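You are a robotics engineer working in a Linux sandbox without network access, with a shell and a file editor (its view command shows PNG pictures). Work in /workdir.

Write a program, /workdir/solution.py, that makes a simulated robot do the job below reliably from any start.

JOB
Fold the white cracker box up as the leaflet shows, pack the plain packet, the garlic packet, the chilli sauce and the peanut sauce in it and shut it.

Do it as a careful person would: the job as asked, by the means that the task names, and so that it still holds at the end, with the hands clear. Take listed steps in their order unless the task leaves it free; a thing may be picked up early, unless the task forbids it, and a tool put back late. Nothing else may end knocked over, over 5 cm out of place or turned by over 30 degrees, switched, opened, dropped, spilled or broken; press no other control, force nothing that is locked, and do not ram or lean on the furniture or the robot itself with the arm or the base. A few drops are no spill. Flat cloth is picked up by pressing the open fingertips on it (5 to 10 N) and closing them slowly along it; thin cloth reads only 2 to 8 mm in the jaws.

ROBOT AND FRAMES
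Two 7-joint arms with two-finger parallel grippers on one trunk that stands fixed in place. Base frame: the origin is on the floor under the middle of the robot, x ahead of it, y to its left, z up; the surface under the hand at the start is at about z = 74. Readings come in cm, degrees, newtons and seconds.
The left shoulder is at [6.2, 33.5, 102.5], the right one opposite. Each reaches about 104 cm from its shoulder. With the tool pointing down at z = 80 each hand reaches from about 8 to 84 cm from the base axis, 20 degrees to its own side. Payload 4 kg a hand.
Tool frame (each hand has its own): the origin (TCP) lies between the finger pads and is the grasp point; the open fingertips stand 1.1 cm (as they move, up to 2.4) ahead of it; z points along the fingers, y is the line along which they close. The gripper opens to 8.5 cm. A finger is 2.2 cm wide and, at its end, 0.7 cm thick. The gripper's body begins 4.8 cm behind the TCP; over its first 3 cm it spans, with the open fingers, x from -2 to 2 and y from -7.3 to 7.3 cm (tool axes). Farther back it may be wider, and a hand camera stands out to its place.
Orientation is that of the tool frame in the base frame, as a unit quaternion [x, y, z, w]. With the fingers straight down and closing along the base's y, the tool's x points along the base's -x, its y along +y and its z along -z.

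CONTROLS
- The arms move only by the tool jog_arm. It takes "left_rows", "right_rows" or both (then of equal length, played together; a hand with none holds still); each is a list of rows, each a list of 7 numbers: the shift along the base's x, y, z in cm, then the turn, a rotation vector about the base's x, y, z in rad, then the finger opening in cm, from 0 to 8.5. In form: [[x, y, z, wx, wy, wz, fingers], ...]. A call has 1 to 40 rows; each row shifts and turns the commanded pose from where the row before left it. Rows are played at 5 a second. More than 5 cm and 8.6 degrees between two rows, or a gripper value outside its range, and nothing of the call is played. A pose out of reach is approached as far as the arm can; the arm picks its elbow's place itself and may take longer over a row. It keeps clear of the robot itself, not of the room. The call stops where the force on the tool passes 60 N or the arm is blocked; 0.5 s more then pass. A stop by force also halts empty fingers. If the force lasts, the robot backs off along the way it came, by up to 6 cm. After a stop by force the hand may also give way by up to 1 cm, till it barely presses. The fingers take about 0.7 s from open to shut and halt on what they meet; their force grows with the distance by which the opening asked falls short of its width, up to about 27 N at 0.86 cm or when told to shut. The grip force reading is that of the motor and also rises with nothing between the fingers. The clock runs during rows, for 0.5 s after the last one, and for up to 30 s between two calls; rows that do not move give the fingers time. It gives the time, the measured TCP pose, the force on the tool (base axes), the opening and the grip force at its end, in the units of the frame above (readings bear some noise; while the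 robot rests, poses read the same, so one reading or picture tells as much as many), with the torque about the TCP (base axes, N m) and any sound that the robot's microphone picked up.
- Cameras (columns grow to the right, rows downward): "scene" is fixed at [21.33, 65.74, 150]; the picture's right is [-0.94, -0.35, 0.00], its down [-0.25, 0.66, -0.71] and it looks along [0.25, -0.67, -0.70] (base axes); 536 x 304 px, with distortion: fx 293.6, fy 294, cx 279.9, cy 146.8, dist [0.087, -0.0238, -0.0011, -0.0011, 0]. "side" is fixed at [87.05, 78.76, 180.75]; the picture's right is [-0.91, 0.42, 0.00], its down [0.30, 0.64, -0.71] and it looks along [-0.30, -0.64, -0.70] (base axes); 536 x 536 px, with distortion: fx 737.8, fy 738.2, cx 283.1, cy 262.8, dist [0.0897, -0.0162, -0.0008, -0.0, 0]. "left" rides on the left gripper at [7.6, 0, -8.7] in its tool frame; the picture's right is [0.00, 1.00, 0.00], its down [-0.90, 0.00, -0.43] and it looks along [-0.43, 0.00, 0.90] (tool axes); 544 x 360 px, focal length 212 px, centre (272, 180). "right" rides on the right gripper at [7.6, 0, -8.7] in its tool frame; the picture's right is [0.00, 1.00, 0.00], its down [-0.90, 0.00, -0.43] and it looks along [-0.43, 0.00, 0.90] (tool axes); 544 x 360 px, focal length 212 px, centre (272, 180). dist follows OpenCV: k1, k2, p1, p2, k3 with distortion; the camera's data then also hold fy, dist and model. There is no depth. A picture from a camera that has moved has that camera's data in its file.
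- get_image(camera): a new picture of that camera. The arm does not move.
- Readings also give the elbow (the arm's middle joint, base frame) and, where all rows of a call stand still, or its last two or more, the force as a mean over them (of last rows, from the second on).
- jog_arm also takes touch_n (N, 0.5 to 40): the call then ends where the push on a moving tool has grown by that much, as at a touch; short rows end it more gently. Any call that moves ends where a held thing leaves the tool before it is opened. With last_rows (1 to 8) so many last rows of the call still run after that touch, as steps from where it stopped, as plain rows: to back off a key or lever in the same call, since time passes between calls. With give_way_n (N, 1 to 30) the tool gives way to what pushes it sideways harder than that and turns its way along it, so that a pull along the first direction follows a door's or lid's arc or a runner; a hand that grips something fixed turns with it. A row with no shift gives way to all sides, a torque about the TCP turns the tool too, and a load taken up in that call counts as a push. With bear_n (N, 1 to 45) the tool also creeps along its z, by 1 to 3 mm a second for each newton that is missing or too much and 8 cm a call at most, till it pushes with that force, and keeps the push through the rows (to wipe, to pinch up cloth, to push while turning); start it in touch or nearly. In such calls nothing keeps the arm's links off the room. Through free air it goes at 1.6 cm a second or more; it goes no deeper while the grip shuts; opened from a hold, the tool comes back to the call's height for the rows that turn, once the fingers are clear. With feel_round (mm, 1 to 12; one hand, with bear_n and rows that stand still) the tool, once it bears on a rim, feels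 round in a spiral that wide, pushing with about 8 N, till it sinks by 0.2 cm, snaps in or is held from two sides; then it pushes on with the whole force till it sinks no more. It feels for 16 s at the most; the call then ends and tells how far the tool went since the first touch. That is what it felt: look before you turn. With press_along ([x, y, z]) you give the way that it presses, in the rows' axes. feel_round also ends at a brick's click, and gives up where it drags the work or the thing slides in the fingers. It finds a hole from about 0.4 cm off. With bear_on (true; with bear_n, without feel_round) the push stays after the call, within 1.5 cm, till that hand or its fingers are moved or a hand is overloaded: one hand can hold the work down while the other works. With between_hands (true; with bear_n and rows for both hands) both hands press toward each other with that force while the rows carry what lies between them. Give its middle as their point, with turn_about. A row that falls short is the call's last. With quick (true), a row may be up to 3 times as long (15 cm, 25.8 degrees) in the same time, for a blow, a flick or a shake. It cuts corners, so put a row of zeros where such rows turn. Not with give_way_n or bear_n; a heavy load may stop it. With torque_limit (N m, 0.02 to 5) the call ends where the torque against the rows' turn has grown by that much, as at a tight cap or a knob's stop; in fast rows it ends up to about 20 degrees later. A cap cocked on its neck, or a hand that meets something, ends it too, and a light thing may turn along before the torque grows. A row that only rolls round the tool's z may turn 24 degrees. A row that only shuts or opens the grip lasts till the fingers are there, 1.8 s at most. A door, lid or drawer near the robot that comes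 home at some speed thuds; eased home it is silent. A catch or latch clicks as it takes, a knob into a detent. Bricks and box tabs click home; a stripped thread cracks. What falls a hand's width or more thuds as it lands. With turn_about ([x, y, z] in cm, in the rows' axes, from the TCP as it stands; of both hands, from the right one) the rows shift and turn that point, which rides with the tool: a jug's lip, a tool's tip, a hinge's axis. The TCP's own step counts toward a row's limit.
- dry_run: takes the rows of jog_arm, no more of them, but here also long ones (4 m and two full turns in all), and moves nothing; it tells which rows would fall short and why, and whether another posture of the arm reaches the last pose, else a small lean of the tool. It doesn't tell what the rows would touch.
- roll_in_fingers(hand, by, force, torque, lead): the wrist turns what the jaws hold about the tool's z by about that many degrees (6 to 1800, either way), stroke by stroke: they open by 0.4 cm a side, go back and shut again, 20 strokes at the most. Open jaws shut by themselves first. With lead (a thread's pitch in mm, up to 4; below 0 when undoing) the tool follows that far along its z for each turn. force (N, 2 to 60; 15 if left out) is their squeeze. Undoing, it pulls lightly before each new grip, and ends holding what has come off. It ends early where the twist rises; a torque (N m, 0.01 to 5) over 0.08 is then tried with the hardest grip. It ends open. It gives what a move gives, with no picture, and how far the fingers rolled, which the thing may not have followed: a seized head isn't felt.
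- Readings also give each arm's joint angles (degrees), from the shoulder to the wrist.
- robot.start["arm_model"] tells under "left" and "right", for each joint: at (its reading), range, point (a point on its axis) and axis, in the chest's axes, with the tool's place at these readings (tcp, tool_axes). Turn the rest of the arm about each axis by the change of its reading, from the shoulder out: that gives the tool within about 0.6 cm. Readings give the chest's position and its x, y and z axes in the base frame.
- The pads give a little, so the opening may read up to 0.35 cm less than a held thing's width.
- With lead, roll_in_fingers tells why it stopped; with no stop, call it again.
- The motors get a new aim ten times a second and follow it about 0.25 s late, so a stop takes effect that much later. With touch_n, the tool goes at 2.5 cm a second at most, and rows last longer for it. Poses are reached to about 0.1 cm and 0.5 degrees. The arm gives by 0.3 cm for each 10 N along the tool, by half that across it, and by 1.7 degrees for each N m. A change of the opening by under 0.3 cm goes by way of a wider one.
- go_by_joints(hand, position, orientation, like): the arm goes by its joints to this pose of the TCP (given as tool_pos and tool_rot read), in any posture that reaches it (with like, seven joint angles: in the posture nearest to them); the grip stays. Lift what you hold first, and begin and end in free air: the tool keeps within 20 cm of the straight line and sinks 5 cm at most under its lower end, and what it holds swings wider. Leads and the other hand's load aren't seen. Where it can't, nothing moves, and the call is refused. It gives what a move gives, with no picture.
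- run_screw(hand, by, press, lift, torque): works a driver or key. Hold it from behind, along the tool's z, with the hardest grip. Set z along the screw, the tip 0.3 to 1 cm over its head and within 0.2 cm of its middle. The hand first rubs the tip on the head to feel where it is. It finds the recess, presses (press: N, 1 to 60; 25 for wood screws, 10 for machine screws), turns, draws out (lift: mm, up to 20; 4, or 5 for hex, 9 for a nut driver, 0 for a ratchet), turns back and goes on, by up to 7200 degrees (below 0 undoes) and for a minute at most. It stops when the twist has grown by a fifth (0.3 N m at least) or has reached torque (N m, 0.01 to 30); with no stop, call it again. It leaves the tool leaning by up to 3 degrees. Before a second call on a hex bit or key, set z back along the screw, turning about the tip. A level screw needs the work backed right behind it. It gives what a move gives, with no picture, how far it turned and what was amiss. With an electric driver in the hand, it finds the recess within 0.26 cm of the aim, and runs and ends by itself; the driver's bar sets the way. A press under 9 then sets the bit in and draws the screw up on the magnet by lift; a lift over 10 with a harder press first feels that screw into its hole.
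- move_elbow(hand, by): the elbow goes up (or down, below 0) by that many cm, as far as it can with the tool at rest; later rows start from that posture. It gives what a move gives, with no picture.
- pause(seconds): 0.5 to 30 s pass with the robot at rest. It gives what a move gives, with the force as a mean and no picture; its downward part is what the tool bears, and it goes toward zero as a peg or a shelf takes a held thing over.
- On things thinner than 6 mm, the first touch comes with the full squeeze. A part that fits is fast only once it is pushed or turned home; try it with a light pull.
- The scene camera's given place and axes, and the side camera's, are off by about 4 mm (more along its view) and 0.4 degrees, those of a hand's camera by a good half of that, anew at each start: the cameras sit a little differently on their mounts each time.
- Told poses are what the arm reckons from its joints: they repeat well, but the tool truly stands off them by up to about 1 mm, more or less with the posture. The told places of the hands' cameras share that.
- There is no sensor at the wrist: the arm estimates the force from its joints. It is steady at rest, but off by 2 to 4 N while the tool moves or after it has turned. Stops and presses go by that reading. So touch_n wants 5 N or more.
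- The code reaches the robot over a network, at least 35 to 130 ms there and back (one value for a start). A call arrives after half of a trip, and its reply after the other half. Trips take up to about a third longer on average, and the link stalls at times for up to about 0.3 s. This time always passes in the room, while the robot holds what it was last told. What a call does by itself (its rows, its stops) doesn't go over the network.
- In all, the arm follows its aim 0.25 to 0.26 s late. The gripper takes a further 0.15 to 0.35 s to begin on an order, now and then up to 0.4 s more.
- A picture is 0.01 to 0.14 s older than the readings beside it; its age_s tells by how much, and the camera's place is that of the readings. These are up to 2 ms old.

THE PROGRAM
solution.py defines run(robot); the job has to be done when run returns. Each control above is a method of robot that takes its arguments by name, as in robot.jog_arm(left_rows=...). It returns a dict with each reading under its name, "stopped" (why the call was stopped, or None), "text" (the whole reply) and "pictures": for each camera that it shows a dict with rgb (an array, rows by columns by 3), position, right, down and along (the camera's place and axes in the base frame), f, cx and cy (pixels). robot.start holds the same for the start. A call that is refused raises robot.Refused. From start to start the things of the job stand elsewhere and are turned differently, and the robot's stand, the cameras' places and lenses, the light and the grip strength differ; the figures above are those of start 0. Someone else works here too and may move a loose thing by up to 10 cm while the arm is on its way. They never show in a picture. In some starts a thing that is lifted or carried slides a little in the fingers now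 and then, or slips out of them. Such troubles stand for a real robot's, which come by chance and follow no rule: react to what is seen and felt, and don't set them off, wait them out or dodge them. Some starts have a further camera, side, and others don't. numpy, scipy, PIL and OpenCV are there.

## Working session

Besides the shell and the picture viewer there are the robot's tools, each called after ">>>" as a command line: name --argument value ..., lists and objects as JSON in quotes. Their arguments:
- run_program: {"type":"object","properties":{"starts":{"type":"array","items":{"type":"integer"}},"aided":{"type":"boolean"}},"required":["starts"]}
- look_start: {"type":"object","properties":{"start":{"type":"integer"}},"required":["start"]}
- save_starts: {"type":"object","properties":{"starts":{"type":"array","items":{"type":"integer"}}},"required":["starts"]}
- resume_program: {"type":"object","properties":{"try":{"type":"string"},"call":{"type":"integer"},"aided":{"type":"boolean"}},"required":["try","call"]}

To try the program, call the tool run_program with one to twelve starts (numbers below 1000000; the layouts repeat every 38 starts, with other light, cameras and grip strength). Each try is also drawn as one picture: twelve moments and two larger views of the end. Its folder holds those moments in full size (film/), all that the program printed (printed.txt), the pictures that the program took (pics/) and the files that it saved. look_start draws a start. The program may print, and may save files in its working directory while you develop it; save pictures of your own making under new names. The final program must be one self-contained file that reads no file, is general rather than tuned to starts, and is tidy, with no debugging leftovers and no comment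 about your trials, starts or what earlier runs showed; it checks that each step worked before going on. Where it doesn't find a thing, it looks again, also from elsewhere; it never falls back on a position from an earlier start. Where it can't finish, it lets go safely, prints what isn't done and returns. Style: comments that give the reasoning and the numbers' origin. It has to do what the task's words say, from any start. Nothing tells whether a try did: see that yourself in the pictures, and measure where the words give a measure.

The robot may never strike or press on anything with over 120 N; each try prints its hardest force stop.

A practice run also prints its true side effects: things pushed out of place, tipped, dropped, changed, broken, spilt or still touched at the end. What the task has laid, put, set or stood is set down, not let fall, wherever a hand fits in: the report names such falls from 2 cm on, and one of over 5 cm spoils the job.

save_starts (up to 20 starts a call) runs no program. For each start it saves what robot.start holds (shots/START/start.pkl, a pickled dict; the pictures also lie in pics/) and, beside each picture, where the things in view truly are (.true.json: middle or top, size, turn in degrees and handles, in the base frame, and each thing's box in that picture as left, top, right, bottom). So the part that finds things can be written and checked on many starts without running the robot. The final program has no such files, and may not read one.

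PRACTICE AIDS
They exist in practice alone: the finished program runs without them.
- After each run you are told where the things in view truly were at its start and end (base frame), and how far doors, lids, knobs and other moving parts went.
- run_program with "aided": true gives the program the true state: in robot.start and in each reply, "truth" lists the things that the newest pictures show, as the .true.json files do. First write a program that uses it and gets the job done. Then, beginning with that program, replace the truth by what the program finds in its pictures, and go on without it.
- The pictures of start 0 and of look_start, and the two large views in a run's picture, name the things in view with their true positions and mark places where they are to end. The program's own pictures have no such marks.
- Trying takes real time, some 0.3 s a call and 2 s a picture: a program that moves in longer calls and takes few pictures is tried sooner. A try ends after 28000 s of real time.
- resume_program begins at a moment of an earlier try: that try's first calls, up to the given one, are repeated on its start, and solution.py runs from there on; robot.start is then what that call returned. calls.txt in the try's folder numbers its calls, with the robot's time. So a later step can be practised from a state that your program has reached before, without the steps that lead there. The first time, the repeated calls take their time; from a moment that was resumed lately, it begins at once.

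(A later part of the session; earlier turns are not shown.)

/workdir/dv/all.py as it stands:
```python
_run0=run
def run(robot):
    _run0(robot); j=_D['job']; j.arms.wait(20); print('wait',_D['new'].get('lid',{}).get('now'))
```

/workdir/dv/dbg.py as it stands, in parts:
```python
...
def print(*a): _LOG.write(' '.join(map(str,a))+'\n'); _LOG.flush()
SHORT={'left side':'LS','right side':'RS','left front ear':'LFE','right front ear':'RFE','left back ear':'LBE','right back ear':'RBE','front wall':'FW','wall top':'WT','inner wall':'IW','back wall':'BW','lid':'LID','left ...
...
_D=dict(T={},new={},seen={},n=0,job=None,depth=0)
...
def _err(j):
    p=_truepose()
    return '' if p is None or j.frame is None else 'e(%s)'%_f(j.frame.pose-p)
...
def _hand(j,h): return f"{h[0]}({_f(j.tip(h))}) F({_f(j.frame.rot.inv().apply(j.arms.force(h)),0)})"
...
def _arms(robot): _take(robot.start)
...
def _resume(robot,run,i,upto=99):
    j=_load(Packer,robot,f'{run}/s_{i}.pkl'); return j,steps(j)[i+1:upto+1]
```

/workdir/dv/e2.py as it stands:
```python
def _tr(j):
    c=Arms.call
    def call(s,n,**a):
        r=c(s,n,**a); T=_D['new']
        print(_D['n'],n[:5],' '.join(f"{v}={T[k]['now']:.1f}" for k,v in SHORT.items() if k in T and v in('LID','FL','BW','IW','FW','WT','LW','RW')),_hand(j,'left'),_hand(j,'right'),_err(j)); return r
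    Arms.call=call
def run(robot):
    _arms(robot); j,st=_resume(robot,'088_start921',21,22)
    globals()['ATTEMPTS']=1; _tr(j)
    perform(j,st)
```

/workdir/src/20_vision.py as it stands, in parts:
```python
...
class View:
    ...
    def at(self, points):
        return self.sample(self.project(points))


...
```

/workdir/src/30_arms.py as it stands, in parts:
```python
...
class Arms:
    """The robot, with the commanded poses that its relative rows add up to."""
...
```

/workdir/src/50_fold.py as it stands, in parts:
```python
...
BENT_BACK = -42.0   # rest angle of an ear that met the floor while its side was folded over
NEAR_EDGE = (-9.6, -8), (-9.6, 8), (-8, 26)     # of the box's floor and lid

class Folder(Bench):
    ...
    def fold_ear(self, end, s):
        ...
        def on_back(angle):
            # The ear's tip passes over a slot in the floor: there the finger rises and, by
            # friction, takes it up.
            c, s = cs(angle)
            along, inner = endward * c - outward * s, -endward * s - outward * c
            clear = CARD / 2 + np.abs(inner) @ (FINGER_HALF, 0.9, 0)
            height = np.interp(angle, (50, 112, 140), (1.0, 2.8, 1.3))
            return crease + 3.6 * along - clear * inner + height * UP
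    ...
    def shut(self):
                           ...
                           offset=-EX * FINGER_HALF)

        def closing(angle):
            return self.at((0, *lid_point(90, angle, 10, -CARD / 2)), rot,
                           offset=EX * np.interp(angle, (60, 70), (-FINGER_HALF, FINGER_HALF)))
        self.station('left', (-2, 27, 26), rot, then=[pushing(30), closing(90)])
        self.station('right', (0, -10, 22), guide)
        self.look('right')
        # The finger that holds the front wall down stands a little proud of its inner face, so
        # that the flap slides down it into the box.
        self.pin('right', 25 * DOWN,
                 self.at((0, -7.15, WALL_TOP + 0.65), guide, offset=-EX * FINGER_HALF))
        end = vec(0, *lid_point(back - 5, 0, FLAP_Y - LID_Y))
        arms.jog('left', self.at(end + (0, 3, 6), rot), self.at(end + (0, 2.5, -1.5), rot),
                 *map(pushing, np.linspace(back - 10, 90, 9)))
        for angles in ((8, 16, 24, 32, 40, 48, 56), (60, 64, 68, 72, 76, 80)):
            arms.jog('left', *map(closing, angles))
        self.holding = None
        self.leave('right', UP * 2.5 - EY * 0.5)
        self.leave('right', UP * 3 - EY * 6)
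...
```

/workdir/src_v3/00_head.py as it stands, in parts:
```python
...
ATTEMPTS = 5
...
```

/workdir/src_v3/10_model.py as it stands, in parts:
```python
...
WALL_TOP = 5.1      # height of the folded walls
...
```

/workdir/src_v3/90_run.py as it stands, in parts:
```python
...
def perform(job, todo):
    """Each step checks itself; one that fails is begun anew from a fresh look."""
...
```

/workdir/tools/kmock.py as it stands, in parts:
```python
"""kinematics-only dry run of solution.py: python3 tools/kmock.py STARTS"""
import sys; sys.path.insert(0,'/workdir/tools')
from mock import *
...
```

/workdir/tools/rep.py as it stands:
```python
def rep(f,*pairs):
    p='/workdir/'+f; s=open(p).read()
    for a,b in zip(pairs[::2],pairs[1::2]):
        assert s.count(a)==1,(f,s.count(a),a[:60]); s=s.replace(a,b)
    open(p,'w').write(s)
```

>>> resume_program --try "088_start921" --call 376 --aided true

```text
start 921: the program ran to its end; ended at 761 s after 24 calls; force stops 0; side effects: none; picture: runs/089_start921/film.png
truly, at the start (base frame, cm): white cracker box middle [47.7, -4.5, 74.1], turned -5.0 degrees; plain packet middle [44.3, -34.2, 75.7], turned 94.0 degrees; white cracker box inside top [47.7, -4.3, 74.3], turned -5.0 degrees; garlic packet middle [60.1, -45.1, 75.7], turned 98.0 degrees; chilli sauce middle [55.9, -33.4, 75.7], turned -143.0 degrees; peanut sauce middle [69.4, -22.8, 75.7], turned -67.0 degrees; white cracker box right side middle [59.7, -5.5, 74.1], turned to 0.0 degrees (shut 90.0, open 0.0); white cracker box right back ear middle [60.6, 5.0, 74.1], turned to 0.0 degrees (shut 90.0, open 0.0); white cracker box back wall middle [48.6, 6.1, 74.1], turned to -0.0 degrees (shut 90.0, open 0.0);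 white cracker box right front ear middle [58.8, -16.2, 74.1], turned to -0.0 degrees (shut 90.0, open 0.0); white cracker box front wall middle [46.8, -15.0, 74.1], turned to -0.0 degrees (shut 90.0, open 0.0); white cracker box right lid wing middle [60.5, 15.4, 74.1], turned to 0.0 degrees (shut 90.0, open 0.0); white cracker box lid middle [49.5, 16.1, 74.1], turned to 0.0 degrees (shut 90.0, open 0.0); white cracker box left side middle [35.7, -3.4, 74.1], turned to 0.0 degrees (shut 90.0, open 0.0); white cracker box wall top middle [46.5, -17.7, 74.1], turned to -0.0 degrees (shut 90.0, open 0.0); white cracker box left back ear middle [36.6, 7.1, 74.1], turned to 0.0 degrees (shut 90.0, open 0.0)
truly, at the end (base frame, cm): white cracker box middle [46.3, -10.1, 74.1], turned -1.0 degrees; plain packet middle [43.6, -6.1, 76.0], turned 178.0 degrees; white cracker box inside top [46.3, -10.0, 74.3], turned -1.0 degrees; garlic packet middle [43.6, -12.9, 76.0], turned 179.0 degrees; chilli sauce middle [51.5, -6.6, 76.0], turned -145.0 degrees; peanut sauce middle [51.5, -13.1, 76.0], turned -67.0 degrees; white cracker box lid flap middle [46.4, -0.4, 93.2], turned to 85.5 degrees (shut 90.0, open 0.0); white cracker box lid middle [46.5, 1.4, 85.3], turned to 41.9 degrees (shut 90.0, open 0.0); white cracker box left lid wing middle [37.5, -0.3, 85.7], turned to 97.9 degrees (shut 90.0, open 0.0); white cracker box left side middle [36.6, -10.0, 76.6], turned to 90.5 degrees (shut 90.0, open 0.0); white cracker box left front ear middle [39.4, -17.9, 76.5], turned to 89.6 degrees (shut 90.0, open 0.0); white cracker box right lid wing middle [55.3, -0.6, 85.7], turned to 100.7 degrees (shut 90.0, open 0.0); white cracker box wall top middle [46.1, -18.0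, 78.9], turned to 95.0 degrees (shut 90.0, open 0.0); white cracker box left back ear middle [39.5, -2.1, 76.5], turned to 88.3 degrees (shut 90.0, open 0.0); white cracker box inner wall middle [46.1, -17.6, 76.5], turned to 84.2 degrees (shut 90.0, open 0.0); white cracker box front wall middle [46.1, -18.3, 76.6], turned to 89.4 degrees (shut 90.0, open 0.0)
truly, parts that move: white cracker box right side turns from 90 (shut) to 0 (open) degrees: 0 at the start, 0 to 161.2 on the way, 90.5 at the end; white cracker box right back ear turns from 90 (shut) to 0 (open) degrees: 0 at the start, -78.9 to 155.2 on the way, 89.7 at the end; white cracker box back wall turns from 90 (shut) to 0 (open) degrees: -0 at the start, -0.2 to 90.5 on the way, 47.2 at the end; white cracker box right front ear turns from 90 (shut) to 0 (open) degrees: -0 at the start, -78.9 to 142.2 on the way, 89.6 at the end; white cracker box front wall turns from 90 (shut) to 0 (open) degrees: -0 at the start, -0 to 91.3 on the way, 89.4 at the end; white cracker box right lid wing turns from 90 (shut) to 0 (open) degrees: 0 at the start, 0 to 172 on the way, 100.7 at the end; white cracker box lid turns from 90 (shut) to 0 (open) degrees: 0 at the start, -1.5 to 75 on the way, 41.9 at the end; white cracker box left side turns from 90 (shut) to 0 (open) degrees: 0 at the start, 0 to 161.4 on the way, 90.5 at the end
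```

```bash
cd /workdir; cut -c1-190 runs/089_start921/log.txt | tail -28
```

```text
379 go_by FW=89.4 WT=91.8 IW=87.3 LID=-1.5 LW=97.9 RW=100.7 FL=85.2 l(-2.0,27.0,26.0) F(-2,0,1) r(-0.0,-10.1,23.3) F(-1,-2,0) e(0.1,-0.3,0.3)
380 jog_a FW=89.4 WT=91.8 IW=87.3 LID=-1.5 LW=97.9 RW=100.7 FL=85.2 l(-2.0,27.0,26.0) F(-3,0,2) r(0.0,-10.1,22.0) F(-0,-0,0) e(0.1,-0.3,0.3)
381 get_i FW=89.4 WT=91.8 IW=87.3 LID=-1.5 LW=97.9 RW=100.7 FL=85.2 l(-2.0,27.0,26.0) F(-3,0,2) r(0.0,-10.1,22.0) F(-0,-0,0) e(0.1,-0.3,0.3)
381 look r e(0.1,-0.3,0.5) 64/89  LFE=90 RFE=90 FW=89 WT=92 IW=87 LW=98 RW=101 FL=85
382 jog_a FW=89.4 WT=91.8 IW=87.3 FL=85.2 l(-1.9,27.0,26.0) F(-2,0,1) r(-0.0,-8.3,5.6) F(-1,-2,1) e(0.1,-0.3,0.4)
383 jog_a FW=89.4 WT=91.8 IW=87.3 FL=85.2 l(-2.0,27.0,26.0) F(-2,1,2) r(0.1,-8.3,4.9) F(-2,-3,9) e(0.1,-0.3,0.4)
384 jog_a FW=90.3 WT=91.9 IW=87.2 FL=85.2 l(-2.0,27.0,26.0) F(-2,0,2) r(0.1,-8.2,4.9) F(-5,-4,26) e(0.1,-0.3,0.4)
385 jog_a FW=89.4 WT=91.9 IW=87.2 FL=85.2 l(-2.0,27.0,26.0) F(-2,-0,2) r(0.1,-8.3,4.9) F(-3,-3,24) e(0.1,-0.3,0.4)
385 pin r(0.1,-8.3,4.9) F(-3,-3,24) LS=90 RS=90 LBE=88 RBE=90
386 jog_a FW=89.4 WT=91.9 IW=87.2 LID=8.1 LW=97.9 RW=100.7 FL=85.2 l(0.1,9.4,17.0) F(-4,1,2) r(0.1,-8.4,4.9) F(-3,-2,23) e(0.1,-0.2,0.5)
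387 jog_a FW=89.4 WT=91.9 IW=87.2 BW=90.5 LID=55.2 LW=97.9 RW=100.7 FL=85.2 l(0.1,1.1,10.2) F(-4,4,3) r(0.1,-8.4,4.9) F(-3,-2,23) e(0.1,-0.2,0.2)
388 jog_a FW=89.4 WT=91.9 IW=87.2 LID=74.8 LW=97.9 RW=100.7 FL=95.7 l(0.1,-2.4,8.1) F(-5,7,16) r(0.1,-8.4,4.9) F(-2,-2,23) e(0.1,-0.2,0.5)
389 jog_a FW=89.4 WT=92.0 IW=87.2 LID=74.9 LW=97.9 RW=100.7 FL=95.5 l(0.2,-2.5,8.1) F(-4,5,15) r(-0.3,-9.0,6.2) F(1,0,0) e(0.0,0.0,0.5)
390 jog_a FW=89.4 WT=92.0 IW=87.2 LID=74.9 LW=97.9 RW=100.7 FL=95.5 l(0.2,-2.5,8.1) F(-4,5,16) r(-0.3,-15.0,9.2) F(-1,-1,1) e(0.0,0.0,0.5)
391 jog_a FW=89.4 WT=95.0 IW=84.1 LID=75.0 LW=97.9 RW=100.7 FL=95.6 l(0.4,-2.8,8.0) F(-10,13,45) r(-0.3,-15.0,9.2) F(-1,-0,2) e(-0.2,0.2,0.5)
392 jog_a FW=89.4 WT=95.0 IW=84.1 LID=75.0 LW=97.9 RW=100.7 FL=95.7 l(0.4,-2.8,8.0) F(-3,4,19) r(-0.3,-15.0,9.2) F(-1,-0,1) e(-0.2,0.2,0.5)
393 pause FW=89.4 WT=95.0 IW=84.2 LID=75.0 LW=97.9 RW=100.7 FL=95.7 l(0.4,-2.8,8.0) F(-3,4,19) r(-0.3,-15.0,9.2) F(-1,0,-0) e(-0.2,0.2,0.5)
394 jog_a FW=89.4 WT=95.0 IW=84.2 BW=88.4 LID=66.1 LW=97.9 RW=100.7 FL=85.5 l(0.1,-2.7,10.3) F(-3,1,3) r(-0.3,-15.0,9.1) F(-0,-2,0) e(-0.2,0.2,0.5)
395 jog_a FW=89.4 WT=95.0 IW=84.2 LID=41.9 LW=97.9 RW=100.7 FL=85.5 l(0.0,-2.7,19.8) F(-2,1,3) r(-0.3,-15.0,9.1) F(0,-1,1) e(-0.2,0.2,0.5)
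396 jog_a FW=89.4 WT=95.0 IW=84.2 LID=41.9 LW=97.9 FL=85.5 l(-3.1,20.0,22.0) F(-2,0,3) r(-0.3,-15.0,9.1) F(0,-2,-0) e(-0.2,0.2,0.4)
397 jog_a FW=89.4 WT=95.0 IW=84.2 BW=47.2 LID=41.9 LW=97.9 RW=100.7 FL=85.5 l(-3.1,20.0,22.0) F(-2,0,2) r(-0.3,-15.1,17.9) F(-1,-1,0) e(-0.2,0.2,0.5)
398 jog_a FW=89.4 WT=95.0 IW=84.2 LID=41.9 LW=97.9 RW=100.7 FL=85.5 l(-3.1,20.0,22.0) F(-2,1,3) r(-13.1,-3.9,18.0) F(-1,-0,1) e(-0.2,0.2,0.5)
399 pause FW=89.4 WT=95.0 IW=84.2 LID=41.9 LW=97.9 RW=100.7 FL=85.5 l(-3.1,20.0,22.0) F(-3,1,2) r(-13.0,-4.0,17.9) F(-1,-1,-0) e(-0.2,0.2,0.5)
400 get_i FW=89.4 WT=95.0 IW=84.2 LID=41.9 LW=97.9 RW=100.7 FL=85.5 l(-3.1,20.0,22.0) F(-3,1,2) r(-13.0,-4.0,17.9) F(-1,-1,-0) e(-0.2,0.2,0.5)
400 look r e(0.1,-0.2,0.0) 71/93 LID~0 WT=95 IW=84 LID=42
400 FAIL 22 e(0.1,-0.2,0.0) 
Could not shut the lid: the lid has sprung open.
Not done: shut the lid.
```

```bash
cd /workdir; python3 - <<'E'
import re,glob
R=[]
for d in sorted(glob.glob('runs/0[678]*_start*')):
    try: L=open(d+'/log.txt').read()
    except: continue
    if d[5:8]<'065': continue
    m=re.search(r'check_goods.*\n(?:.*\n)*?\d+ look r e\(([^)]*)\).*\n(?:  TEXT.*\n)*\d+ pin r\(([^)]*)\).*\n(?:  TEXT.*\n)*\d+ look r e\(([^)]*)\)(.*)',L)
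    if not m: continue
    e=[float(x) for x in m[1].split(',')]; p=[float(x) for x in m[2].split(',')]
    fl=re.findall(r'fold_over.*FL=(\d+)',L); w=re.findall(r'wait ([\d.]+)',L)
    R.append((round(p[1]+e[1],1),e[1],p[1],fl[-1:] ,re.findall(r'LID=\d+',m[4]),w,d[5:]))
for r in sorted(R): print(*r)
E
```

```text
-8.6 -0.3 -8.3 ['85'] ['LID=42'] ['92.1'] 088_start921
-8.6 -0.3 -8.3 ['86'] ['LID=90'] ['90.5'] 065_start20
-8.5 -0.3 -8.2 ['86'] ['LID=92'] ['92.0'] 077_start578
-8.5 -0.2 -8.3 ['84'] ['LID=92'] ['92.4'] 065_start10
-8.4 -0.2 -8.2 ['83'] ['LID=93'] ['92.8'] 067_start34
-8.4 -0.2 -8.2 ['84'] ['LID=92'] ['92.3'] 088_start960
-8.4 -0.2 -8.2 ['84'] ['LID=92'] ['92.5'] 088_start1040
-8.4 -0.1 -8.3 ['84'] ['LID=93'] ['93.0'] 077_start738
-8.4 -0.1 -8.3 ['85'] ['LID=91'] ['93.6'] 073_start99
-8.3 -0.2 -8.1 ['84'] ['LID=92'] ['91.8'] 067_start31
-8.3 -0.1 -8.2 [] ['LID=93'] [] 087_start1
-8.3 -0.1 -8.2 ['83'] ['LID=92'] ['91.9'] 065_start18
-8.3 -0.1 -8.2 ['83'] ['LID=92'] ['92.1'] 065_start7
-8.3 -0.1 -8.2 ['83'] ['LID=93'] ['92.7'] 077_start420
-8.3 -0.1 -8.2 ['84'] ['LID=92'] ['91.6'] 077_start619
-8.3 -0.1 -8.2 ['84'] ['LID=92'] ['92.4'] 065_start14
-8.3 -0.1 -8.2 ['84'] ['LID=92'] ['92.4'] 077_start498
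-8.3 -0.1 -8.2 ['84'] ['LID=93'] ['92.6'] 067_start6
-8.3 -0.1 -8.2 ['84'] ['LID=93'] ['92.7'] 088_start1000
-8.3 -0.1 -8.2 ['85'] ['LID=93'] ['92.9'] 077_start659
-8.3 -0.1 -8.2 ['86'] ['LID=92'] ['91.6'] 088_start1081
-8.3 -0.1 -8.2 ['86'] ['LID=92'] ['91.8'] 088_start1200
-8.3 0.0 -8.3 ['84'] ['LID=93'] ['92.7'] 065_start12
-8.2 -0.0 -8.2 ['82'] ['LID=92'] ['92.1'] 067_start26
-8.2 -0.0 -8.2 ['83'] ['LID=92'] ['91.6'] 067_start28
-8.2 -0.0 -8.2 ['84'] ['LID=92'] ['92.4'] 067_start30
-8.2 0.0 -8.2 ['84'] ['LID=92'] ['94.8'] 077_start537
-8.2 -0.0 -8.2 ['84'] ['LID=93'] ['92.6'] 067_start27
-8.2 -0.0 -8.2 ['84'] ['LID=93'] ['92.6'] 067_start29
-8.2 -0.0 -8.2 ['84'] ['LID=93'] ['92.7'] 067_start35
-8.2 0.0 -8.2 ['84'] ['LID=93'] ['92.9'] 077_start459
-8.2 0.0 -8.2 ['84'] ['LID=93'] ['92.9'] 077_start779
-8.2 0.1 -8.3 ['83'] ['LID=93'] ['93.0'] 077_start380
-8.2 0.1 -8.3 ['84'] ['LID=92'] ['92.4'] 067_start37
-8.2 0.1 -8.3 ['84'] ['LID=92'] ['92.8'] 065_start17
-8.1 0.0 -8.1 ['83'] ['LID=93'] ['93.4'] 077_start819
-8.1 0.1 -8.2 [] ['LID=92'] [] 066_start23
-8.1 0.1 -8.2 ['82'] ['LID=93'] ['93.0'] 077_start699
-8.1 0.1 -8.2 ['83'] ['LID=93'] ['92.6'] 088_start1240
-8.1 0.1 -8.2 ['84'] ['LID=92'] ['91.7'] 067_start36
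-8.1 0.1 -8.2 ['84'] ['LID=92'] ['91.8'] 088_start1279
-8.1 0.1 -8.2 ['85'] ['LID=92'] ['92.5'] 088_start1120
-8.0 0.1 -8.1 ['83'] ['LID=92'] ['92.2'] 065_start25
-8.0 0.2 -8.2 ['83'] ['LID=93'] ['92.6'] 088_start1160
-8.0 0.2 -8.2 ['83'] ['LID=93'] ['92.8'] 065_start9
-8.0 0.2 -8.2 ['84'] ['LID=92'] ['92.3'] 065_start24
-8.0 0.2 -8.2 ['84'] ['LID=92'] ['93.2'] 065_start22
-8.0 0.2 -8.2 ['84'] ['LID=93'] ['93.2'] 088_start842
-7.9 0.3 -8.2 ['83'] ['LID=93'] ['92.7'] 088_start881
```

```bash
cd /workdir; sed -i 's/self.at((0, -7.15, WALL_TOP + 0.65), guide/self.at((0, GUIDE_Y, WALL_TOP + 0.65), guide/; s/^NEAR_EDGE = /GUIDE_Y = -6.95\nNEAR_EDGE = /' src/50_fold.py; sed -i "s/globals()\['ATTEMPTS'\]=1;/globals().update(ATTEMPTS=1,GUIDE_Y=-6.05);/; s/    perform(j,st)/    perform(j,st); j.arms.wait(30)/" dv/e2.py; ./build e2.py
```

```text
(no output)
```

>>> resume_program --try "088_start921" --call 376 --aided true

```text
start 921: the program ran to its end; ended at 792 s after 25 calls; force stops 0; side effects: none; picture: runs/090_start921/film.png
truly, at the start (base frame, cm): white cracker box middle [47.7, -4.5, 74.1], turned -5.0 degrees; plain packet middle [44.3, -34.2, 75.7], turned 94.0 degrees; white cracker box inside top [47.7, -4.3, 74.3], turned -5.0 degrees; garlic packet middle [60.1, -45.1, 75.7], turned 98.0 degrees; chilli sauce middle [55.9, -33.4, 75.7], turned -143.0 degrees; peanut sauce middle [69.4, -22.8, 75.7], turned -67.0 degrees; white cracker box right side middle [59.7, -5.5, 74.1], turned to 0.0 degrees (shut 90.0, open 0.0); white cracker box right back ear middle [60.6, 5.0, 74.1], turned to 0.0 degrees (shut 90.0, open 0.0); white cracker box back wall middle [48.6, 6.1, 74.1], turned to -0.0 degrees (shut 90.0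, open 0.0); white cracker box right front ear middle [58.8, -16.2, 74.1], turned to -0.0 degrees (shut 90.0, open 0.0); white cracker box front wall middle [46.8, -15.0, 74.1], turned to -0.0 degrees (shut 90.0, open 0.0); white cracker box right lid wing middle [60.5, 15.4, 74.1], turned to 0.0 degrees (shut 90.0, open 0.0); white cracker box lid middle [49.5, 16.1, 74.1], turned to 0.0 degrees (shut 90.0, open 0.0); white cracker box left side middle [35.7, -3.4, 74.1], turned to 0.0 degrees (shut 90.0, open 0.0); white cracker box wall top middle [46.5, -17.7, 74.1], turned to -0.0 degrees (shut 90.0, open 0.0); white cracker box left back ear middle [36.6, 7.1, 74.1], turned to 0.0 degrees (shut 90.0, open 0.0)
truly, at the end (base frame, cm): white cracker box middle [46.0, -9.7, 74.1], turned -1.0 degrees; plain packet middle [43.4, -5.7, 76.0], turned 179.0 degrees; white cracker box inside top [46.0, -9.5, 74.3], turned -1.0 degrees; garlic packet middle [43.4, -12.5, 76.0], turned 179.0 degrees; chilli sauce middle [51.3, -6.1, 76.0], turned -144.0 degrees; peanut sauce middle [51.3, -12.7, 76.0], turned -67.0 degrees; white cracker box left lid wing middle [37.1, -9.2, 77.2], turned to 97.9 degrees (shut 90.0, open 0.0); white cracker box left side middle [36.4, -9.6, 76.6], turned to 90.5 degrees (shut 90.0, open 0.0); white cracker box wall top middle [45.9, -17.5, 78.9], turned to 91.9 degrees (shut 90.0, open 0.0); white cracker box lid middle [46.1, -9.0, 79.0], turned to 92.1 degrees (shut 90.0, open 0.0); white cracker box lid flap middle [45.9, -16.7, 77.1], turned to 87.5 degrees (shut 90.0, open 0.0); white cracker box inner wall middle [45.9, -17.2, 76.6], turned to 87.3 degrees (shut 90.0, open 0.0); white cracker box left back ear middle [39.2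, -1.7, 76.5], turned to 89.4 degrees (shut 90.0, open 0.0); white cracker box front wall middle [45.9, -17.9, 76.6], turned to 89.4 degrees (shut 90.0, open 0.0); white cracker box back wall middle [46.2, -1.4, 76.6], turned to 87.4 degrees (shut 90.0, open 0.0); white cracker box right back ear middle [53.1, -1.9, 76.5], turned to 89.4 degrees (shut 90.0, open 0.0)
truly, parts that move: white cracker box right side turns from 90 (shut) to 0 (open) degrees: 0 at the start, 0 to 90.5 on the way, 90.5 at the end; white cracker box right back ear turns from 90 (shut) to 0 (open) degrees: 0 at the start, 0 to 90.1 on the way, 89.4 at the end; white cracker box back wall turns from 90 (shut) to 0 (open) degrees: -0 at the start, -0 to 90.6 on the way, 87.4 at the end; white cracker box right front ear turns from 90 (shut) to 0 (open) degrees: -0 at the start, -0 to -0 on the way, -0 at the end; white cracker box front wall turns from 90 (shut) to 0 (open) degrees: -0 at the start, -0 to 89.4 on the way, 89.4 at the end; white cracker box right lid wing turns from 90 (shut) to 0 (open) degrees: 0 at the start, 0 to 100.7 on the way, 100.7 at the end; white cracker box lid turns from 90 (shut) to 0 (open) degrees: 0 at the start, -1.5 to 92.1 on the way, 92.1 at the end; white cracker box left side turns from 90 (shut) to 0 (open) degrees: 0 at the start, 0 to 90.5 on the way, 90.5 at the end
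```

```bash
cd /workdir; sed 's/ LW=[0-9.]*//; s/ RW=[0-9.]*//; s/FW=[0-9.]* //' runs/090_start921/log.txt | cut -c1-150 | tail -20
```

```text
385 pin r(0.0,-7.2,5.1) F(-0,-2,23) LBE=88 RBE=90 BW=24
386 jog_a WT=91.9 IW=87.3 BW=84.3 LID=8.0 FL=85.2 l(-0.1,9.4,17.0) F(-3,1,2) r(0.0,-7.2,5.1) F(-1,-1,22) e(0.1,-0.2,0.3)
387 jog_a WT=91.9 IW=87.3 BW=90.5 LID=56.0 FL=96.6 l(0.0,1.0,10.2) F(-3,3,4) r(0.0,-7.2,5.1) F(-0,-3,23) e(0.1,-0.2,0.1)
388 jog_a WT=91.9 IW=87.3 BW=89.0 LID=77.4 FL=112.2 l(0.0,-2.4,7.9) F(-6,9,13) r(0.0,-7.2,5.1) F(1,-3,24) e(0.1,-0.2,0.3)
389 jog_a WT=91.9 IW=87.3 BW=90.2 LID=79.6 FL=100.1 l(-0.0,-2.6,7.4) F(-4,2,5) r(-0.5,-8.0,6.3) F(-2,-2,0) e(0.1,-0.2,0.3)
390 jog_a WT=91.9 IW=87.3 BW=90.1 LID=79.9 FL=96.0 l(0.0,-2.6,7.3) F(-4,1,5) r(-0.4,-13.9,9.4) F(-0,-1,0) e(0.1,-0.2,0.3)
391 jog_a WT=91.9 IW=87.3 BW=90.5 LID=91.6 FL=88.7 l(0.1,-2.8,5.2) F(-3,0,4) r(-0.4,-13.9,9.3) F(-1,-1,1) e(0.1,-0.2,0.3)
392 jog_a WT=91.9 IW=87.3 BW=90.6 LID=92.0 FL=88.4 l(0.1,-2.8,5.1) F(-6,5,19) r(-0.4,-13.9,9.4) F(-1,-1,1) e(0.1,-0.2,0.3)
393 pause WT=91.9 IW=87.3 BW=90.5 LID=92.0 FL=88.4 l(0.1,-2.9,5.1) F(-6,5,19) r(-0.4,-13.9,9.4) F(-1,-1,0) e(0.1,-0.2,-0.0)
394 jog_a WT=91.9 IW=87.3 BW=87.4 LID=92.1 FL=87.5 l(0.1,-2.9,7.5) F(-2,0,2) r(-0.4,-13.9,9.3) F(-1,-1,0) e(0.1,-0.2,-0.0)
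395 jog_a WT=91.9 IW=87.3 BW=87.4 LID=92.1 FL=87.5 l(0.0,-2.8,19.8) F(-2,-0,2) r(-0.4,-13.9,9.3) F(-1,-1,0) e(0.1,-0.2,-0.0)
396 jog_a WT=91.9 IW=87.3 BW=87.4 LID=92.1 FL=87.5 l(-3.0,20.0,21.9) F(-2,0,4) r(-0.4,-13.9,9.4) F(0,-1,-0) e(0.1,-0.2,-0.0)
397 jog_a WT=91.9 IW=87.3 BW=87.4 LID=92.1 FL=87.5 l(-3.0,20.0,21.9) F(-2,1,3) r(-0.4,-13.9,18.0) F(-1,-2,-0) e(0.1,-0.2,-0.0)
398 jog_a WT=91.9 IW=87.3 BW=87.4 LID=92.1 FL=87.5 l(-3.0,20.0,21.9) F(-2,1,3) r(-13.1,-4.0,18.0) F(-2,-2,0) e(0.1,-0.2,0.4)
399 pause WT=91.9 IW=87.3 BW=87.4 LID=92.1 FL=87.5 l(-3.0,20.0,21.9) F(-2,1,3) r(-13.0,-4.0,18.0) F(-1,-3,0) e(0.1,-0.2,0.4)
400 get_i WT=91.9 IW=87.3 BW=87.4 LID=92.1 FL=87.5 l(-3.0,20.0,21.9) F(-2,1,3) r(-13.0,-4.0,18.0) F(-1,-3,0) e(0.1,-0.2,0.4)
400 look r e(0.2,-0.2,0.4) 98/121 LID~92 BW=87 LID=92
400 == 22 shut t=760 e(0.2,-0.2,0.4) 
The box is folded, packed and shut.
401 pause WT=91.9 IW=87.3 BW=87.4 LID=92.1 FL=87.5 l(-3.1,20.0,21.9) F(-2,0,2) r(-13.1,-4.0,18.0) F(-1,-2,0) e(0.2,-0.2,0.4)
```

```bash
cd /workdir; cat > /tmp/e.py <<'E'
import sys; sys.path.insert(0,'/workdir/tools')
from rep import rep
rep('src/50_fold.py',"GUIDE_Y = -6.95\n","","self.at((0, GUIDE_Y, WALL_TOP + 0.65), guide","self.at((0, -6.75, WALL_TOP + 0.65), guide",
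"""stands a little proud of its inner face, so
        # that the flap slides down it into the box.""","""stands 0.6 proud of its inner face, twice
        # what the box's place may be off, so that the flap slides down it into the box.""")
E
python3 /tmp/e.py; grep "== 3" runs/088_start1279/log.txt
cat > dv/e2.py <<'E'
def _tr(j):
    old=Arms.jog
    def jog(self,hand,*p,**k):
        if k.get('touch_n')!=16: return old(self,hand,*p,**k)
        for q in p:
            old(self,hand,q,step=1.4); T=_D['new']
            print(_hand(j,hand),' '.join(f"{v}={T[k]['now']:.1f}" for k,v in SHORT.items() if k in T and v in('LS','LBE','BW','RS','RBE')),_err(j))
    Arms.jog=jog
def run(robot):
    _arms(robot); j,st=_resume(robot,'088_start1279',3,5)
    globals().update(ATTEMPTS=1); _tr(j)
    perform(j,st)
E
./build e2.py
```

```text
81 == 3 fold_side t=153 e(0.2,-0.1,0.1) 
```

>>> resume_program --try "088_start1279" --call 81 --aided true

```text
start 1279: the program ran to its end; ended at 215 s after 48 calls; force stops 0; side effects: order box is still touched; picture: runs/091_start1279/film.png
truly, at the start (base frame, cm): white cracker box middle [53.5, -5.5, 74.1], turned -17.0 degrees; plain packet middle [45.7, -37.9, 75.7], turned -74.0 degrees; white cracker box inside top [53.6, -5.3, 74.3], turned -17.0 degrees; garlic packet middle [55.7, -40.2, 75.7], turned -67.0 degrees; chilli sauce middle [67.8, -31.8, 75.7], turned -176.0 degrees; peanut sauce middle [83.4, -29.1, 75.7], turned -167.0 degrees; white cracker box left back ear middle [45.0, 8.0, 74.1], turned to 0.0 degrees (shut 90.0, open 0.0); white cracker box left side middle [42.0, -2.0, 74.1], turned to 0.0 degrees (shut 90.0, open 0.0); white cracker box back wall middle [56.6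, 4.6, 74.1], turned to -0.0 degrees (shut 90.0, open 0.0); white cracker box left lid wing middle [49.0, 17.7, 74.1], turned to 0.0 degrees (shut 90.0, open 0.0); white cracker box left front ear middle [38.9, -12.3, 74.1], turned to -0.0 degrees (shut 90.0, open 0.0); white cracker box lid middle [59.5, 14.3, 74.1], turned to 0.0 degrees (shut 90.0, open 0.0); white cracker box front wall middle [50.5, -15.6, 74.1], turned to -0.0 degrees (shut 90.0, open 0.0); white cracker box wall top middle [49.7, -18.3, 74.1], turned to -0.0 degrees (shut 90.0, open 0.0); white cracker box right back ear middle [68.1, 1.1, 74.1], turned to 0.0 degrees (shut 90.0, open 0.0); white cracker box right side middle [65.1, -9.0, 74.1], turned to 0.0 degrees (shut 90.0, open 0.0)
truly, at the end (base frame, cm): white cracker box middle [50.8, -0.8, 74.1], turned -1.0 degrees; plain packet middle [45.7, -37.9, 75.7], turned -74.0 degrees; white cracker box inside top [50.8, -0.6, 74.3], turned -1.0 degrees; garlic packet middle [55.7, -40.2, 75.7], turned -67.0 degrees; chilli sauce middle [67.8, -31.8, 75.7], turned -176.0 degrees; peanut sauce middle [83.4, -29.1, 75.7], turned -167.0 degrees; white cracker box front wall middle [50.6, -11.3, 74.2], turned to 0.2 degrees (shut 90.0, open 0.0); white cracker box wall top middle [50.6, -14.1, 74.2], turned to -0.0 degrees (shut 90.0, open 0.0); white cracker box left side middle [41.0, -0.6, 76.6], turned to 86.4 degrees (shut 90.0, open 0.0); white cracker box right side middle [60.7, -0.9, 76.6], turned to 84.6 degrees (shut 90.0, open 0.0); white cracker box inner wall middle [50.5, -16.8, 74.2], turned to -0.0 degrees (shut 90.0, open 0.0); white cracker box right front ear middle [62.5, -11.0, 76.4], turned to -41.9 degrees (shut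 90.0, open 0.0); white cracker box left front ear middle [38.9, -10.5, 76.4], turned to -42.8 degrees (shut 90.0, open 0.0); white cracker box left back ear middle [43.8, 7.2, 76.7], turned to 89.4 degrees (shut 90.0, open 0.0); white cracker box right back ear middle [58.1, 7.0, 76.8], turned to 88.2 degrees (shut 90.0, open 0.0); white cracker box back wall middle [51.0, 9.8, 74.1], turned to 0.1 degrees (shut 90.0, open 0.0)
truly, parts that move: white cracker box left back ear turns from 90 (shut) to 0 (open) degrees: 0 at the start, -78.9 to 152.9 on the way, 89.4 at the end; white cracker box left side turns from 90 (shut) to 0 (open) degrees: 0 at the start, 0 to 161.2 on the way, 86.4 at the end; white cracker box back wall turns from 90 (shut) to 0 (open) degrees: -0 at the start, -0.2 to 0.2 on the way, 0.1 at the end; white cracker box left lid wing turns from 90 (shut) to 0 (open) degrees: 0 at the start, 0 to 0 on the way, 0 at the end; white cracker box left front ear turns from 90 (shut) to 0 (open) degrees: -0 at the start, -78.9 to -0 on the way, -42.8 at the end; white cracker box lid turns from 90 (shut) to 0 (open) degrees: 0 at the start, -0.2 to 0.1 on the way, -0 at the end; white cracker box front wall turns from 90 (shut) to 0 (open) degrees: -0 at the start, -0 to 0.2 on the way, 0.2 at the end; white cracker box wall top turns from 90 (shut) to 0 (open) degrees: -0 at the start, -0 to -0 on the way, -0 at the end
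```

```bash
cd /workdir; cut -c1-150 runs/091_start1279/log.txt
```

```text
88 look r e(0.2,-0.1,0.0) 102/158  LS=90 RS=92 LFE=-43 RFE=-42 LBE=-43 RBE=-42
92 pin r(-0.0,-3.0,0.8) F(-2,-3,45) 
93 look l e(0.2,-0.1,0.1) 122/173  
l(-12.8,10.2,0.9) F(-2,-1,1) LS=89.6 RS=92.3 LBE=-29.3 BW=0.1 e(0.2,-0.1,0.1)
l(-11.9,11.0,0.8) F(-0,-2,-1) LS=89.6 RS=92.3 LBE=-12.3 BW=0.1 e(0.2,-0.1,0.1)
l(-10.8,11.5,0.9) F(-1,-1,3) LS=90.8 RS=92.3 LBE=4.4 BW=0.1 e(0.2,-0.1,0.1)
l(-9.8,11.7,0.9) F(-0,-1,1) LS=91.3 RS=92.3 LBE=19.8 BW=0.1 e(0.2,-0.1,0.1)
l(-8.8,11.7,0.8) F(-1,-2,0) LS=92.6 RS=92.3 LBE=33.7 BW=0.1 e(0.2,-0.1,0.1)
l(-7.9,11.3,1.0) F(-7,2,1) LS=92.7 RS=92.3 LBE=49.9 BW=0.0 e(0.2,-0.1,0.1)
l(-6.7,10.3,1.4) F(1,-1,1) LS=92.1 RS=92.3 LBE=73.0 BW=0.0 e(0.1,0.0,0.1)
l(-6.1,9.1,1.9) F(1,0,1) LS=91.4 RS=92.3 LBE=93.1 BW=0.1 e(0.1,0.0,0.1)
l(-5.9,8.2,2.5) F(1,1,1) LS=90.0 RS=92.3 LBE=108.6 BW=0.1 e(0.1,0.0,0.1)
l(-5.8,7.2,2.1) F(1,1,-0) LS=90.1 RS=92.3 LBE=122.5 BW=0.1 e(0.1,0.0,0.1)
l(-6.1,6.2,1.2) F(0,0,2) LS=89.5 RS=92.3 LBE=136.8 BW=0.1 e(0.1,0.0,0.1)
l(-6.8,5.2,1.1) F(2,0,-0) LS=89.0 RS=92.3 LBE=152.9 BW=0.1 e(0.1,0.0,0.1)
111 look l e(0.1,0.0,-0.3) 138/196  LS=86 LBE=89
  ear~ 93.5
111 == 4 fold_ear t=192 e(0.1,0.0,-0.3) 
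l(12.7,10.2,0.9) F(2,-1,1) LS=86.4 RS=92.4 RBE=-33.1 BW=0.1 e(0.1,0.0,-0.3)
l(11.8,11.1,0.8) F(2,-3,0) LS=86.4 RS=91.7 RBE=-15.2 BW=0.1 e(0.1,0.0,-0.3)
l(10.8,11.5,0.9) F(3,1,-0) LS=86.4 RS=92.2 RBE=0.1 BW=0.1 e(0.1,0.0,-0.3)
l(9.8,11.7,0.8) F(1,-1,0) LS=86.4 RS=92.3 RBE=16.5 BW=0.1 e(0.1,0.0,-0.3)
l(8.8,11.6,0.9) F(3,0,-1) LS=86.4 RS=92.1 RBE=32.8 BW=0.1 e(0.1,0.0,-0.3)
l(7.7,11.3,1.0) F(3,2,0) LS=86.4 RS=92.7 RBE=50.4 BW=0.0 e(0.1,0.0,-0.3)
l(6.7,10.3,1.5) F(1,1,0) LS=86.4 RS=92.2 RBE=73.0 BW=0.0 e(0.1,0.0,-0.3)
l(6.1,9.1,1.9) F(0,2,0) LS=86.4 RS=91.6 RBE=93.4 BW=0.1 e(0.1,0.0,-0.3)
l(5.9,8.2,2.4) F(0,1,1) LS=86.4 RS=90.3 LBE=89.4 RBE=108.5 BW=0.1 e(0.1,0.0,-0.3)
l(5.7,7.3,2.1) F(-0,1,2) LS=86.4 RS=89.9 LBE=89.4 RBE=122.4 BW=0.1 e(0.1,0.0,-0.3)
l(6.1,6.2,1.2) F(-0,1,1) LS=86.4 RS=88.9 LBE=89.4 RBE=138.1 BW=0.1 e(0.1,0.0,-0.3)
l(6.7,5.3,1.0) F(-2,-1,0) LS=86.4 RS=86.8 LBE=89.4 RBE=152.5 BW=0.1 e(0.1,0.0,-0.3)
129 look l e(0.1,0.0,-0.2) 144/188  RS=85 RBE=88
  ear~ 92.0
129 == 5 fold_ear t=215 e(0.1,0.0,-0.2) 
The box is folded, packed and shut.
```

```bash
cd /workdir; cat > /tmp/e.py <<'E'
import sys; sys.path.insert(0,'/workdir/tools')
from rep import rep
rep('src/50_fold.py',"np.interp(angle, (50, 112, 140), (1.0, 2.8, 1.3))","np.interp(angle, (10, 112, 140), (0.8, 2.9, 1.3))",
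"""            # The ear's tip passes over a slot in the floor: there the finger rises and, by
            # friction, takes it up.""","""            # The ear's tip would scrape on the card and catch in a slot in the floor, so the
            # finger rises all the while and, by friction, takes it up.""")
E
python3 /tmp/e.py; sed -i "s/'088_start1279',3,5/'088_start1279',3,8/" dv/e2.py; sed -i "s/('LS','LBE','BW','RS','RBE')/('LS','LBE','RS','RBE','LFE','RFE')/" dv/e2.py; ./build e2.py
```

```text
(no output)
```

>>> resume_program --try "088_start1279" --call 81 --aided true

```text
start 1279: the program ran to its end; ended at 297 s after 96 calls; force stops 0; side effects: order box is still touched; picture: runs/092_start1279/film.png
truly, at the start (base frame, cm): white cracker box middle [53.5, -5.5, 74.1], turned -17.0 degrees; plain packet middle [45.7, -37.9, 75.7], turned -74.0 degrees; white cracker box inside top [53.6, -5.3, 74.3], turned -17.0 degrees; garlic packet middle [55.7, -40.2, 75.7], turned -67.0 degrees; chilli sauce middle [67.8, -31.8, 75.7], turned -176.0 degrees; peanut sauce middle [83.4, -29.1, 75.7], turned -167.0 degrees; white cracker box left back ear middle [45.0, 8.0, 74.1], turned to 0.0 degrees (shut 90.0, open 0.0); white cracker box left side middle [42.0, -2.0, 74.1], turned to 0.0 degrees (shut 90.0, open 0.0); white cracker box back wall middle [56.6, 4.6, 74.1], turned to -0.0 degrees (shut 90.0, open 0.0); white cracker box left lid wing middle [49.0, 17.7, 74.1], turned to 0.0 degrees (shut 90.0, open 0.0); white cracker box left front ear middle [38.9, -12.3, 74.1], turned to -0.0 degrees (shut 90.0, open 0.0); white cracker box lid middle [59.5, 14.3, 74.1], turned to 0.0 degrees (shut 90.0, open 0.0); white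 cracker box front wall middle [50.5, -15.6, 74.1], turned to -0.0 degrees (shut 90.0, open 0.0); white cracker box wall top middle [49.7, -18.3, 74.1], turned to -0.0 degrees (shut 90.0, open 0.0); white cracker box right back ear middle [68.1, 1.1, 74.1], turned to 0.0 degrees (shut 90.0, open 0.0); white cracker box right side middle [65.1, -9.0, 74.1], turned to 0.0 degrees (shut 90.0, open 0.0)
truly, at the end (base frame, cm): white cracker box middle [50.5, -1.1, 74.1], turned -1.0 degrees; plain packet middle [45.7, -37.9, 75.7], turned -74.0 degrees; white cracker box inside top [50.6, -1.0, 74.3], turned -1.0 degrees; garlic packet middle [55.7, -40.2, 75.7], turned -67.0 degrees; chilli sauce middle [67.8, -31.8, 75.7], turned -176.0 degrees; peanut sauce middle [83.4, -29.1, 75.7], turned -167.0 degrees; white cracker box back wall middle [50.7, 9.5, 74.1], turned to 0.3 degrees (shut 90.0, open 0.0); white cracker box right back ear middle [57.9, 6.7, 76.8], turned to 87.3 degrees (shut 90.0, open 0.0); white cracker box left back ear middle [43.6, 6.9, 76.7], turned to 87.5 degrees (shut 90.0, open 0.0); white cracker box right side middle [60.5, -1.3, 76.5], turned to 83.7 degrees (shut 90.0, open 0.0); white cracker box left side middle [40.7, -0.9, 76.6], turned to 85.9 degrees (shut 90.0, open 0.0); white cracker box right front ear middle [57.4, -9.5, 76.9], turned to 82.3 degrees (shut 90.0, open 0.0); white cracker box left front ear middle [43.5, -9.2, 76.8], turned to 82.9 degrees (shut 90.0, open 0.0); white cracker box front wall middle [50.4, -11.7, 74.1], turned to -0.0 degrees (shut 90.0, open 0.0); white cracker box lid middle [50.9, 19.5, 74.2], turned to -0.3 degrees (shut 90.0, open 0.0); white cracker box wall top middle [50.3, -14.4, 74.2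], turned to 0.0 degrees (shut 90.0, open 0.0)
truly, parts that move: white cracker box left back ear turns from 90 (shut) to 0 (open) degrees: 0 at the start, -42.8 to 151.1 on the way, 87.5 at the end; white cracker box left side turns from 90 (shut) to 0 (open) degrees: 0 at the start, 0 to 93.4 on the way, 85.9 at the end; white cracker box back wall turns from 90 (shut) to 0 (open) degrees: -0 at the start, -0 to 0.3 on the way, 0.3 at the end; white cracker box left lid wing turns from 90 (shut) to 0 (open) degrees: 0 at the start, 0 to 0 on the way, 0 at the end; white cracker box left front ear turns from 90 (shut) to 0 (open) degrees: -0 at the start, -42.8 to 142.8 on the way, 82.9 at the end; white cracker box lid turns from 90 (shut) to 0 (open) degrees: 0 at the start, -0.3 to 0 on the way, -0.3 at the end; white cracker box front wall turns from 90 (shut) to 0 (open) degrees: -0 at the start, -0 to 0.1 on the way, -0 at the end; white cracker box wall top turns from 90 (shut) to 0 (open) degrees: -0 at the start, -0 to -0 on the way, 0 at the end
```

```bash
cd /workdir; python3 - <<'E'
import re
L=open('runs/092_start1279/log.txt').read().split('\n'); row=[]
for l in L:
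    m=re.match(r'[lr]\(.*?\) F\((.*?)\)',l)
    if m: row.append(m[1])
    elif '==' in l or 'look' in l and '=' in l or 'FAIL' in l: print(' | '.join(row)); row=[]; print(l[:110])
E
```

```text
88 look r e(0.2,-0.2,-0.3) 110/157  LS=90 RS=92 LFE=-43 RFE=-42 LBE=-43 RBE=-42
-0,-0,3 | -0,-2,1 | 1,-2,0 | 0,0,1 | -0,-2,0 | -3,2,1 | 0,-0,1 | 1,0,-1 | 1,2,0 | -0,1,2 | 1,0,2 | 2,-1,-1
111 look l e(0.1,-0.0,-0.3) 137/196  LS=86 LBE=88

111 == 4 fold_ear t=193 e(0.1,-0.0,-0.3) 
3,-0,0 | 2,-1,1 | 1,-0,1 | 1,-0,0 | 1,-0,1 | 1,1,-1 | 1,1,-2 | 1,1,0 | 0,2,-0 | -0,1,2 | 0,1,0 | -0,2,0
129 look l e(0.2,-0.1,-0.2) 116/188  RS=83 RBE=88

129 == 5 fold_ear t=216 e(0.2,-0.1,-0.2) 

129 == 6 place_for_front t=216 e(0.2,-0.1,-0.2) 
-2,-3,4 | -4,-1,5 | -3,-2,8 | -4,-3,3 | -2,-3,5 | -1,-3,3 | -2,-5,4 | -2,-4,5 | -3,-5,4 | -1,-3,5 | -3,-4,4 | -2,-3,5
159 look r e(0.2,0.0,-0.2) 108/144  LFE=83

159 == 7 fold_ear t=268 e(0.2,0.0,-0.2) 
-2,-3,5 | -3,-3,4 | -2,-2,3 | -3,-4,5 | -2,-3,5 | -3,-3,3 | -1,-3,4 | -3,-4,4 | -2,-3,4 | -5,-1,4 | -3,-3,4 | -3,-5,4
177 look r e(0.2,0.1,-0.1) 98/148  RFE=82

177 == 8 fold_ear t=297 e(0.2,0.1,-0.1) 
```

```bash
cd /workdir && export OMP_NUM_THREADS=1 OPENBLAS_NUM_THREADS=1 && ./build all.py && wc -l solution.py && timeout 500 python3 tools/kmock.py 1 2 2>&1 | tail -30
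```

```text
1986 solution.py
1 t676 c299 apart2.7@60 wall5.1@325 lim4@330l[-28,28,-32,141,-25,-16,-139] miss0@357 end-49.5@0 | 53,47,48 -> 45,37,-39 ; 45,37,-39 -> 45,39,136 ; 45,39,136 -> 58,48,136 ; 58,48,136 -> 46,34,-12 ['Could not roll the front wall over and lock it: the fingers missed the inner wall.']
2 t598 c277 apart2.1@50 wall7.7@137 lim13@12r[78,32,92,97,-32,85,-162] miss0@332 end-49.5@0 | 59,6,-6 -> 51,3,0 ; 51,3,0 -> 51,-4,0 ['Could not roll the front wall over and lock it: the fingers missed the inner wall.']
```

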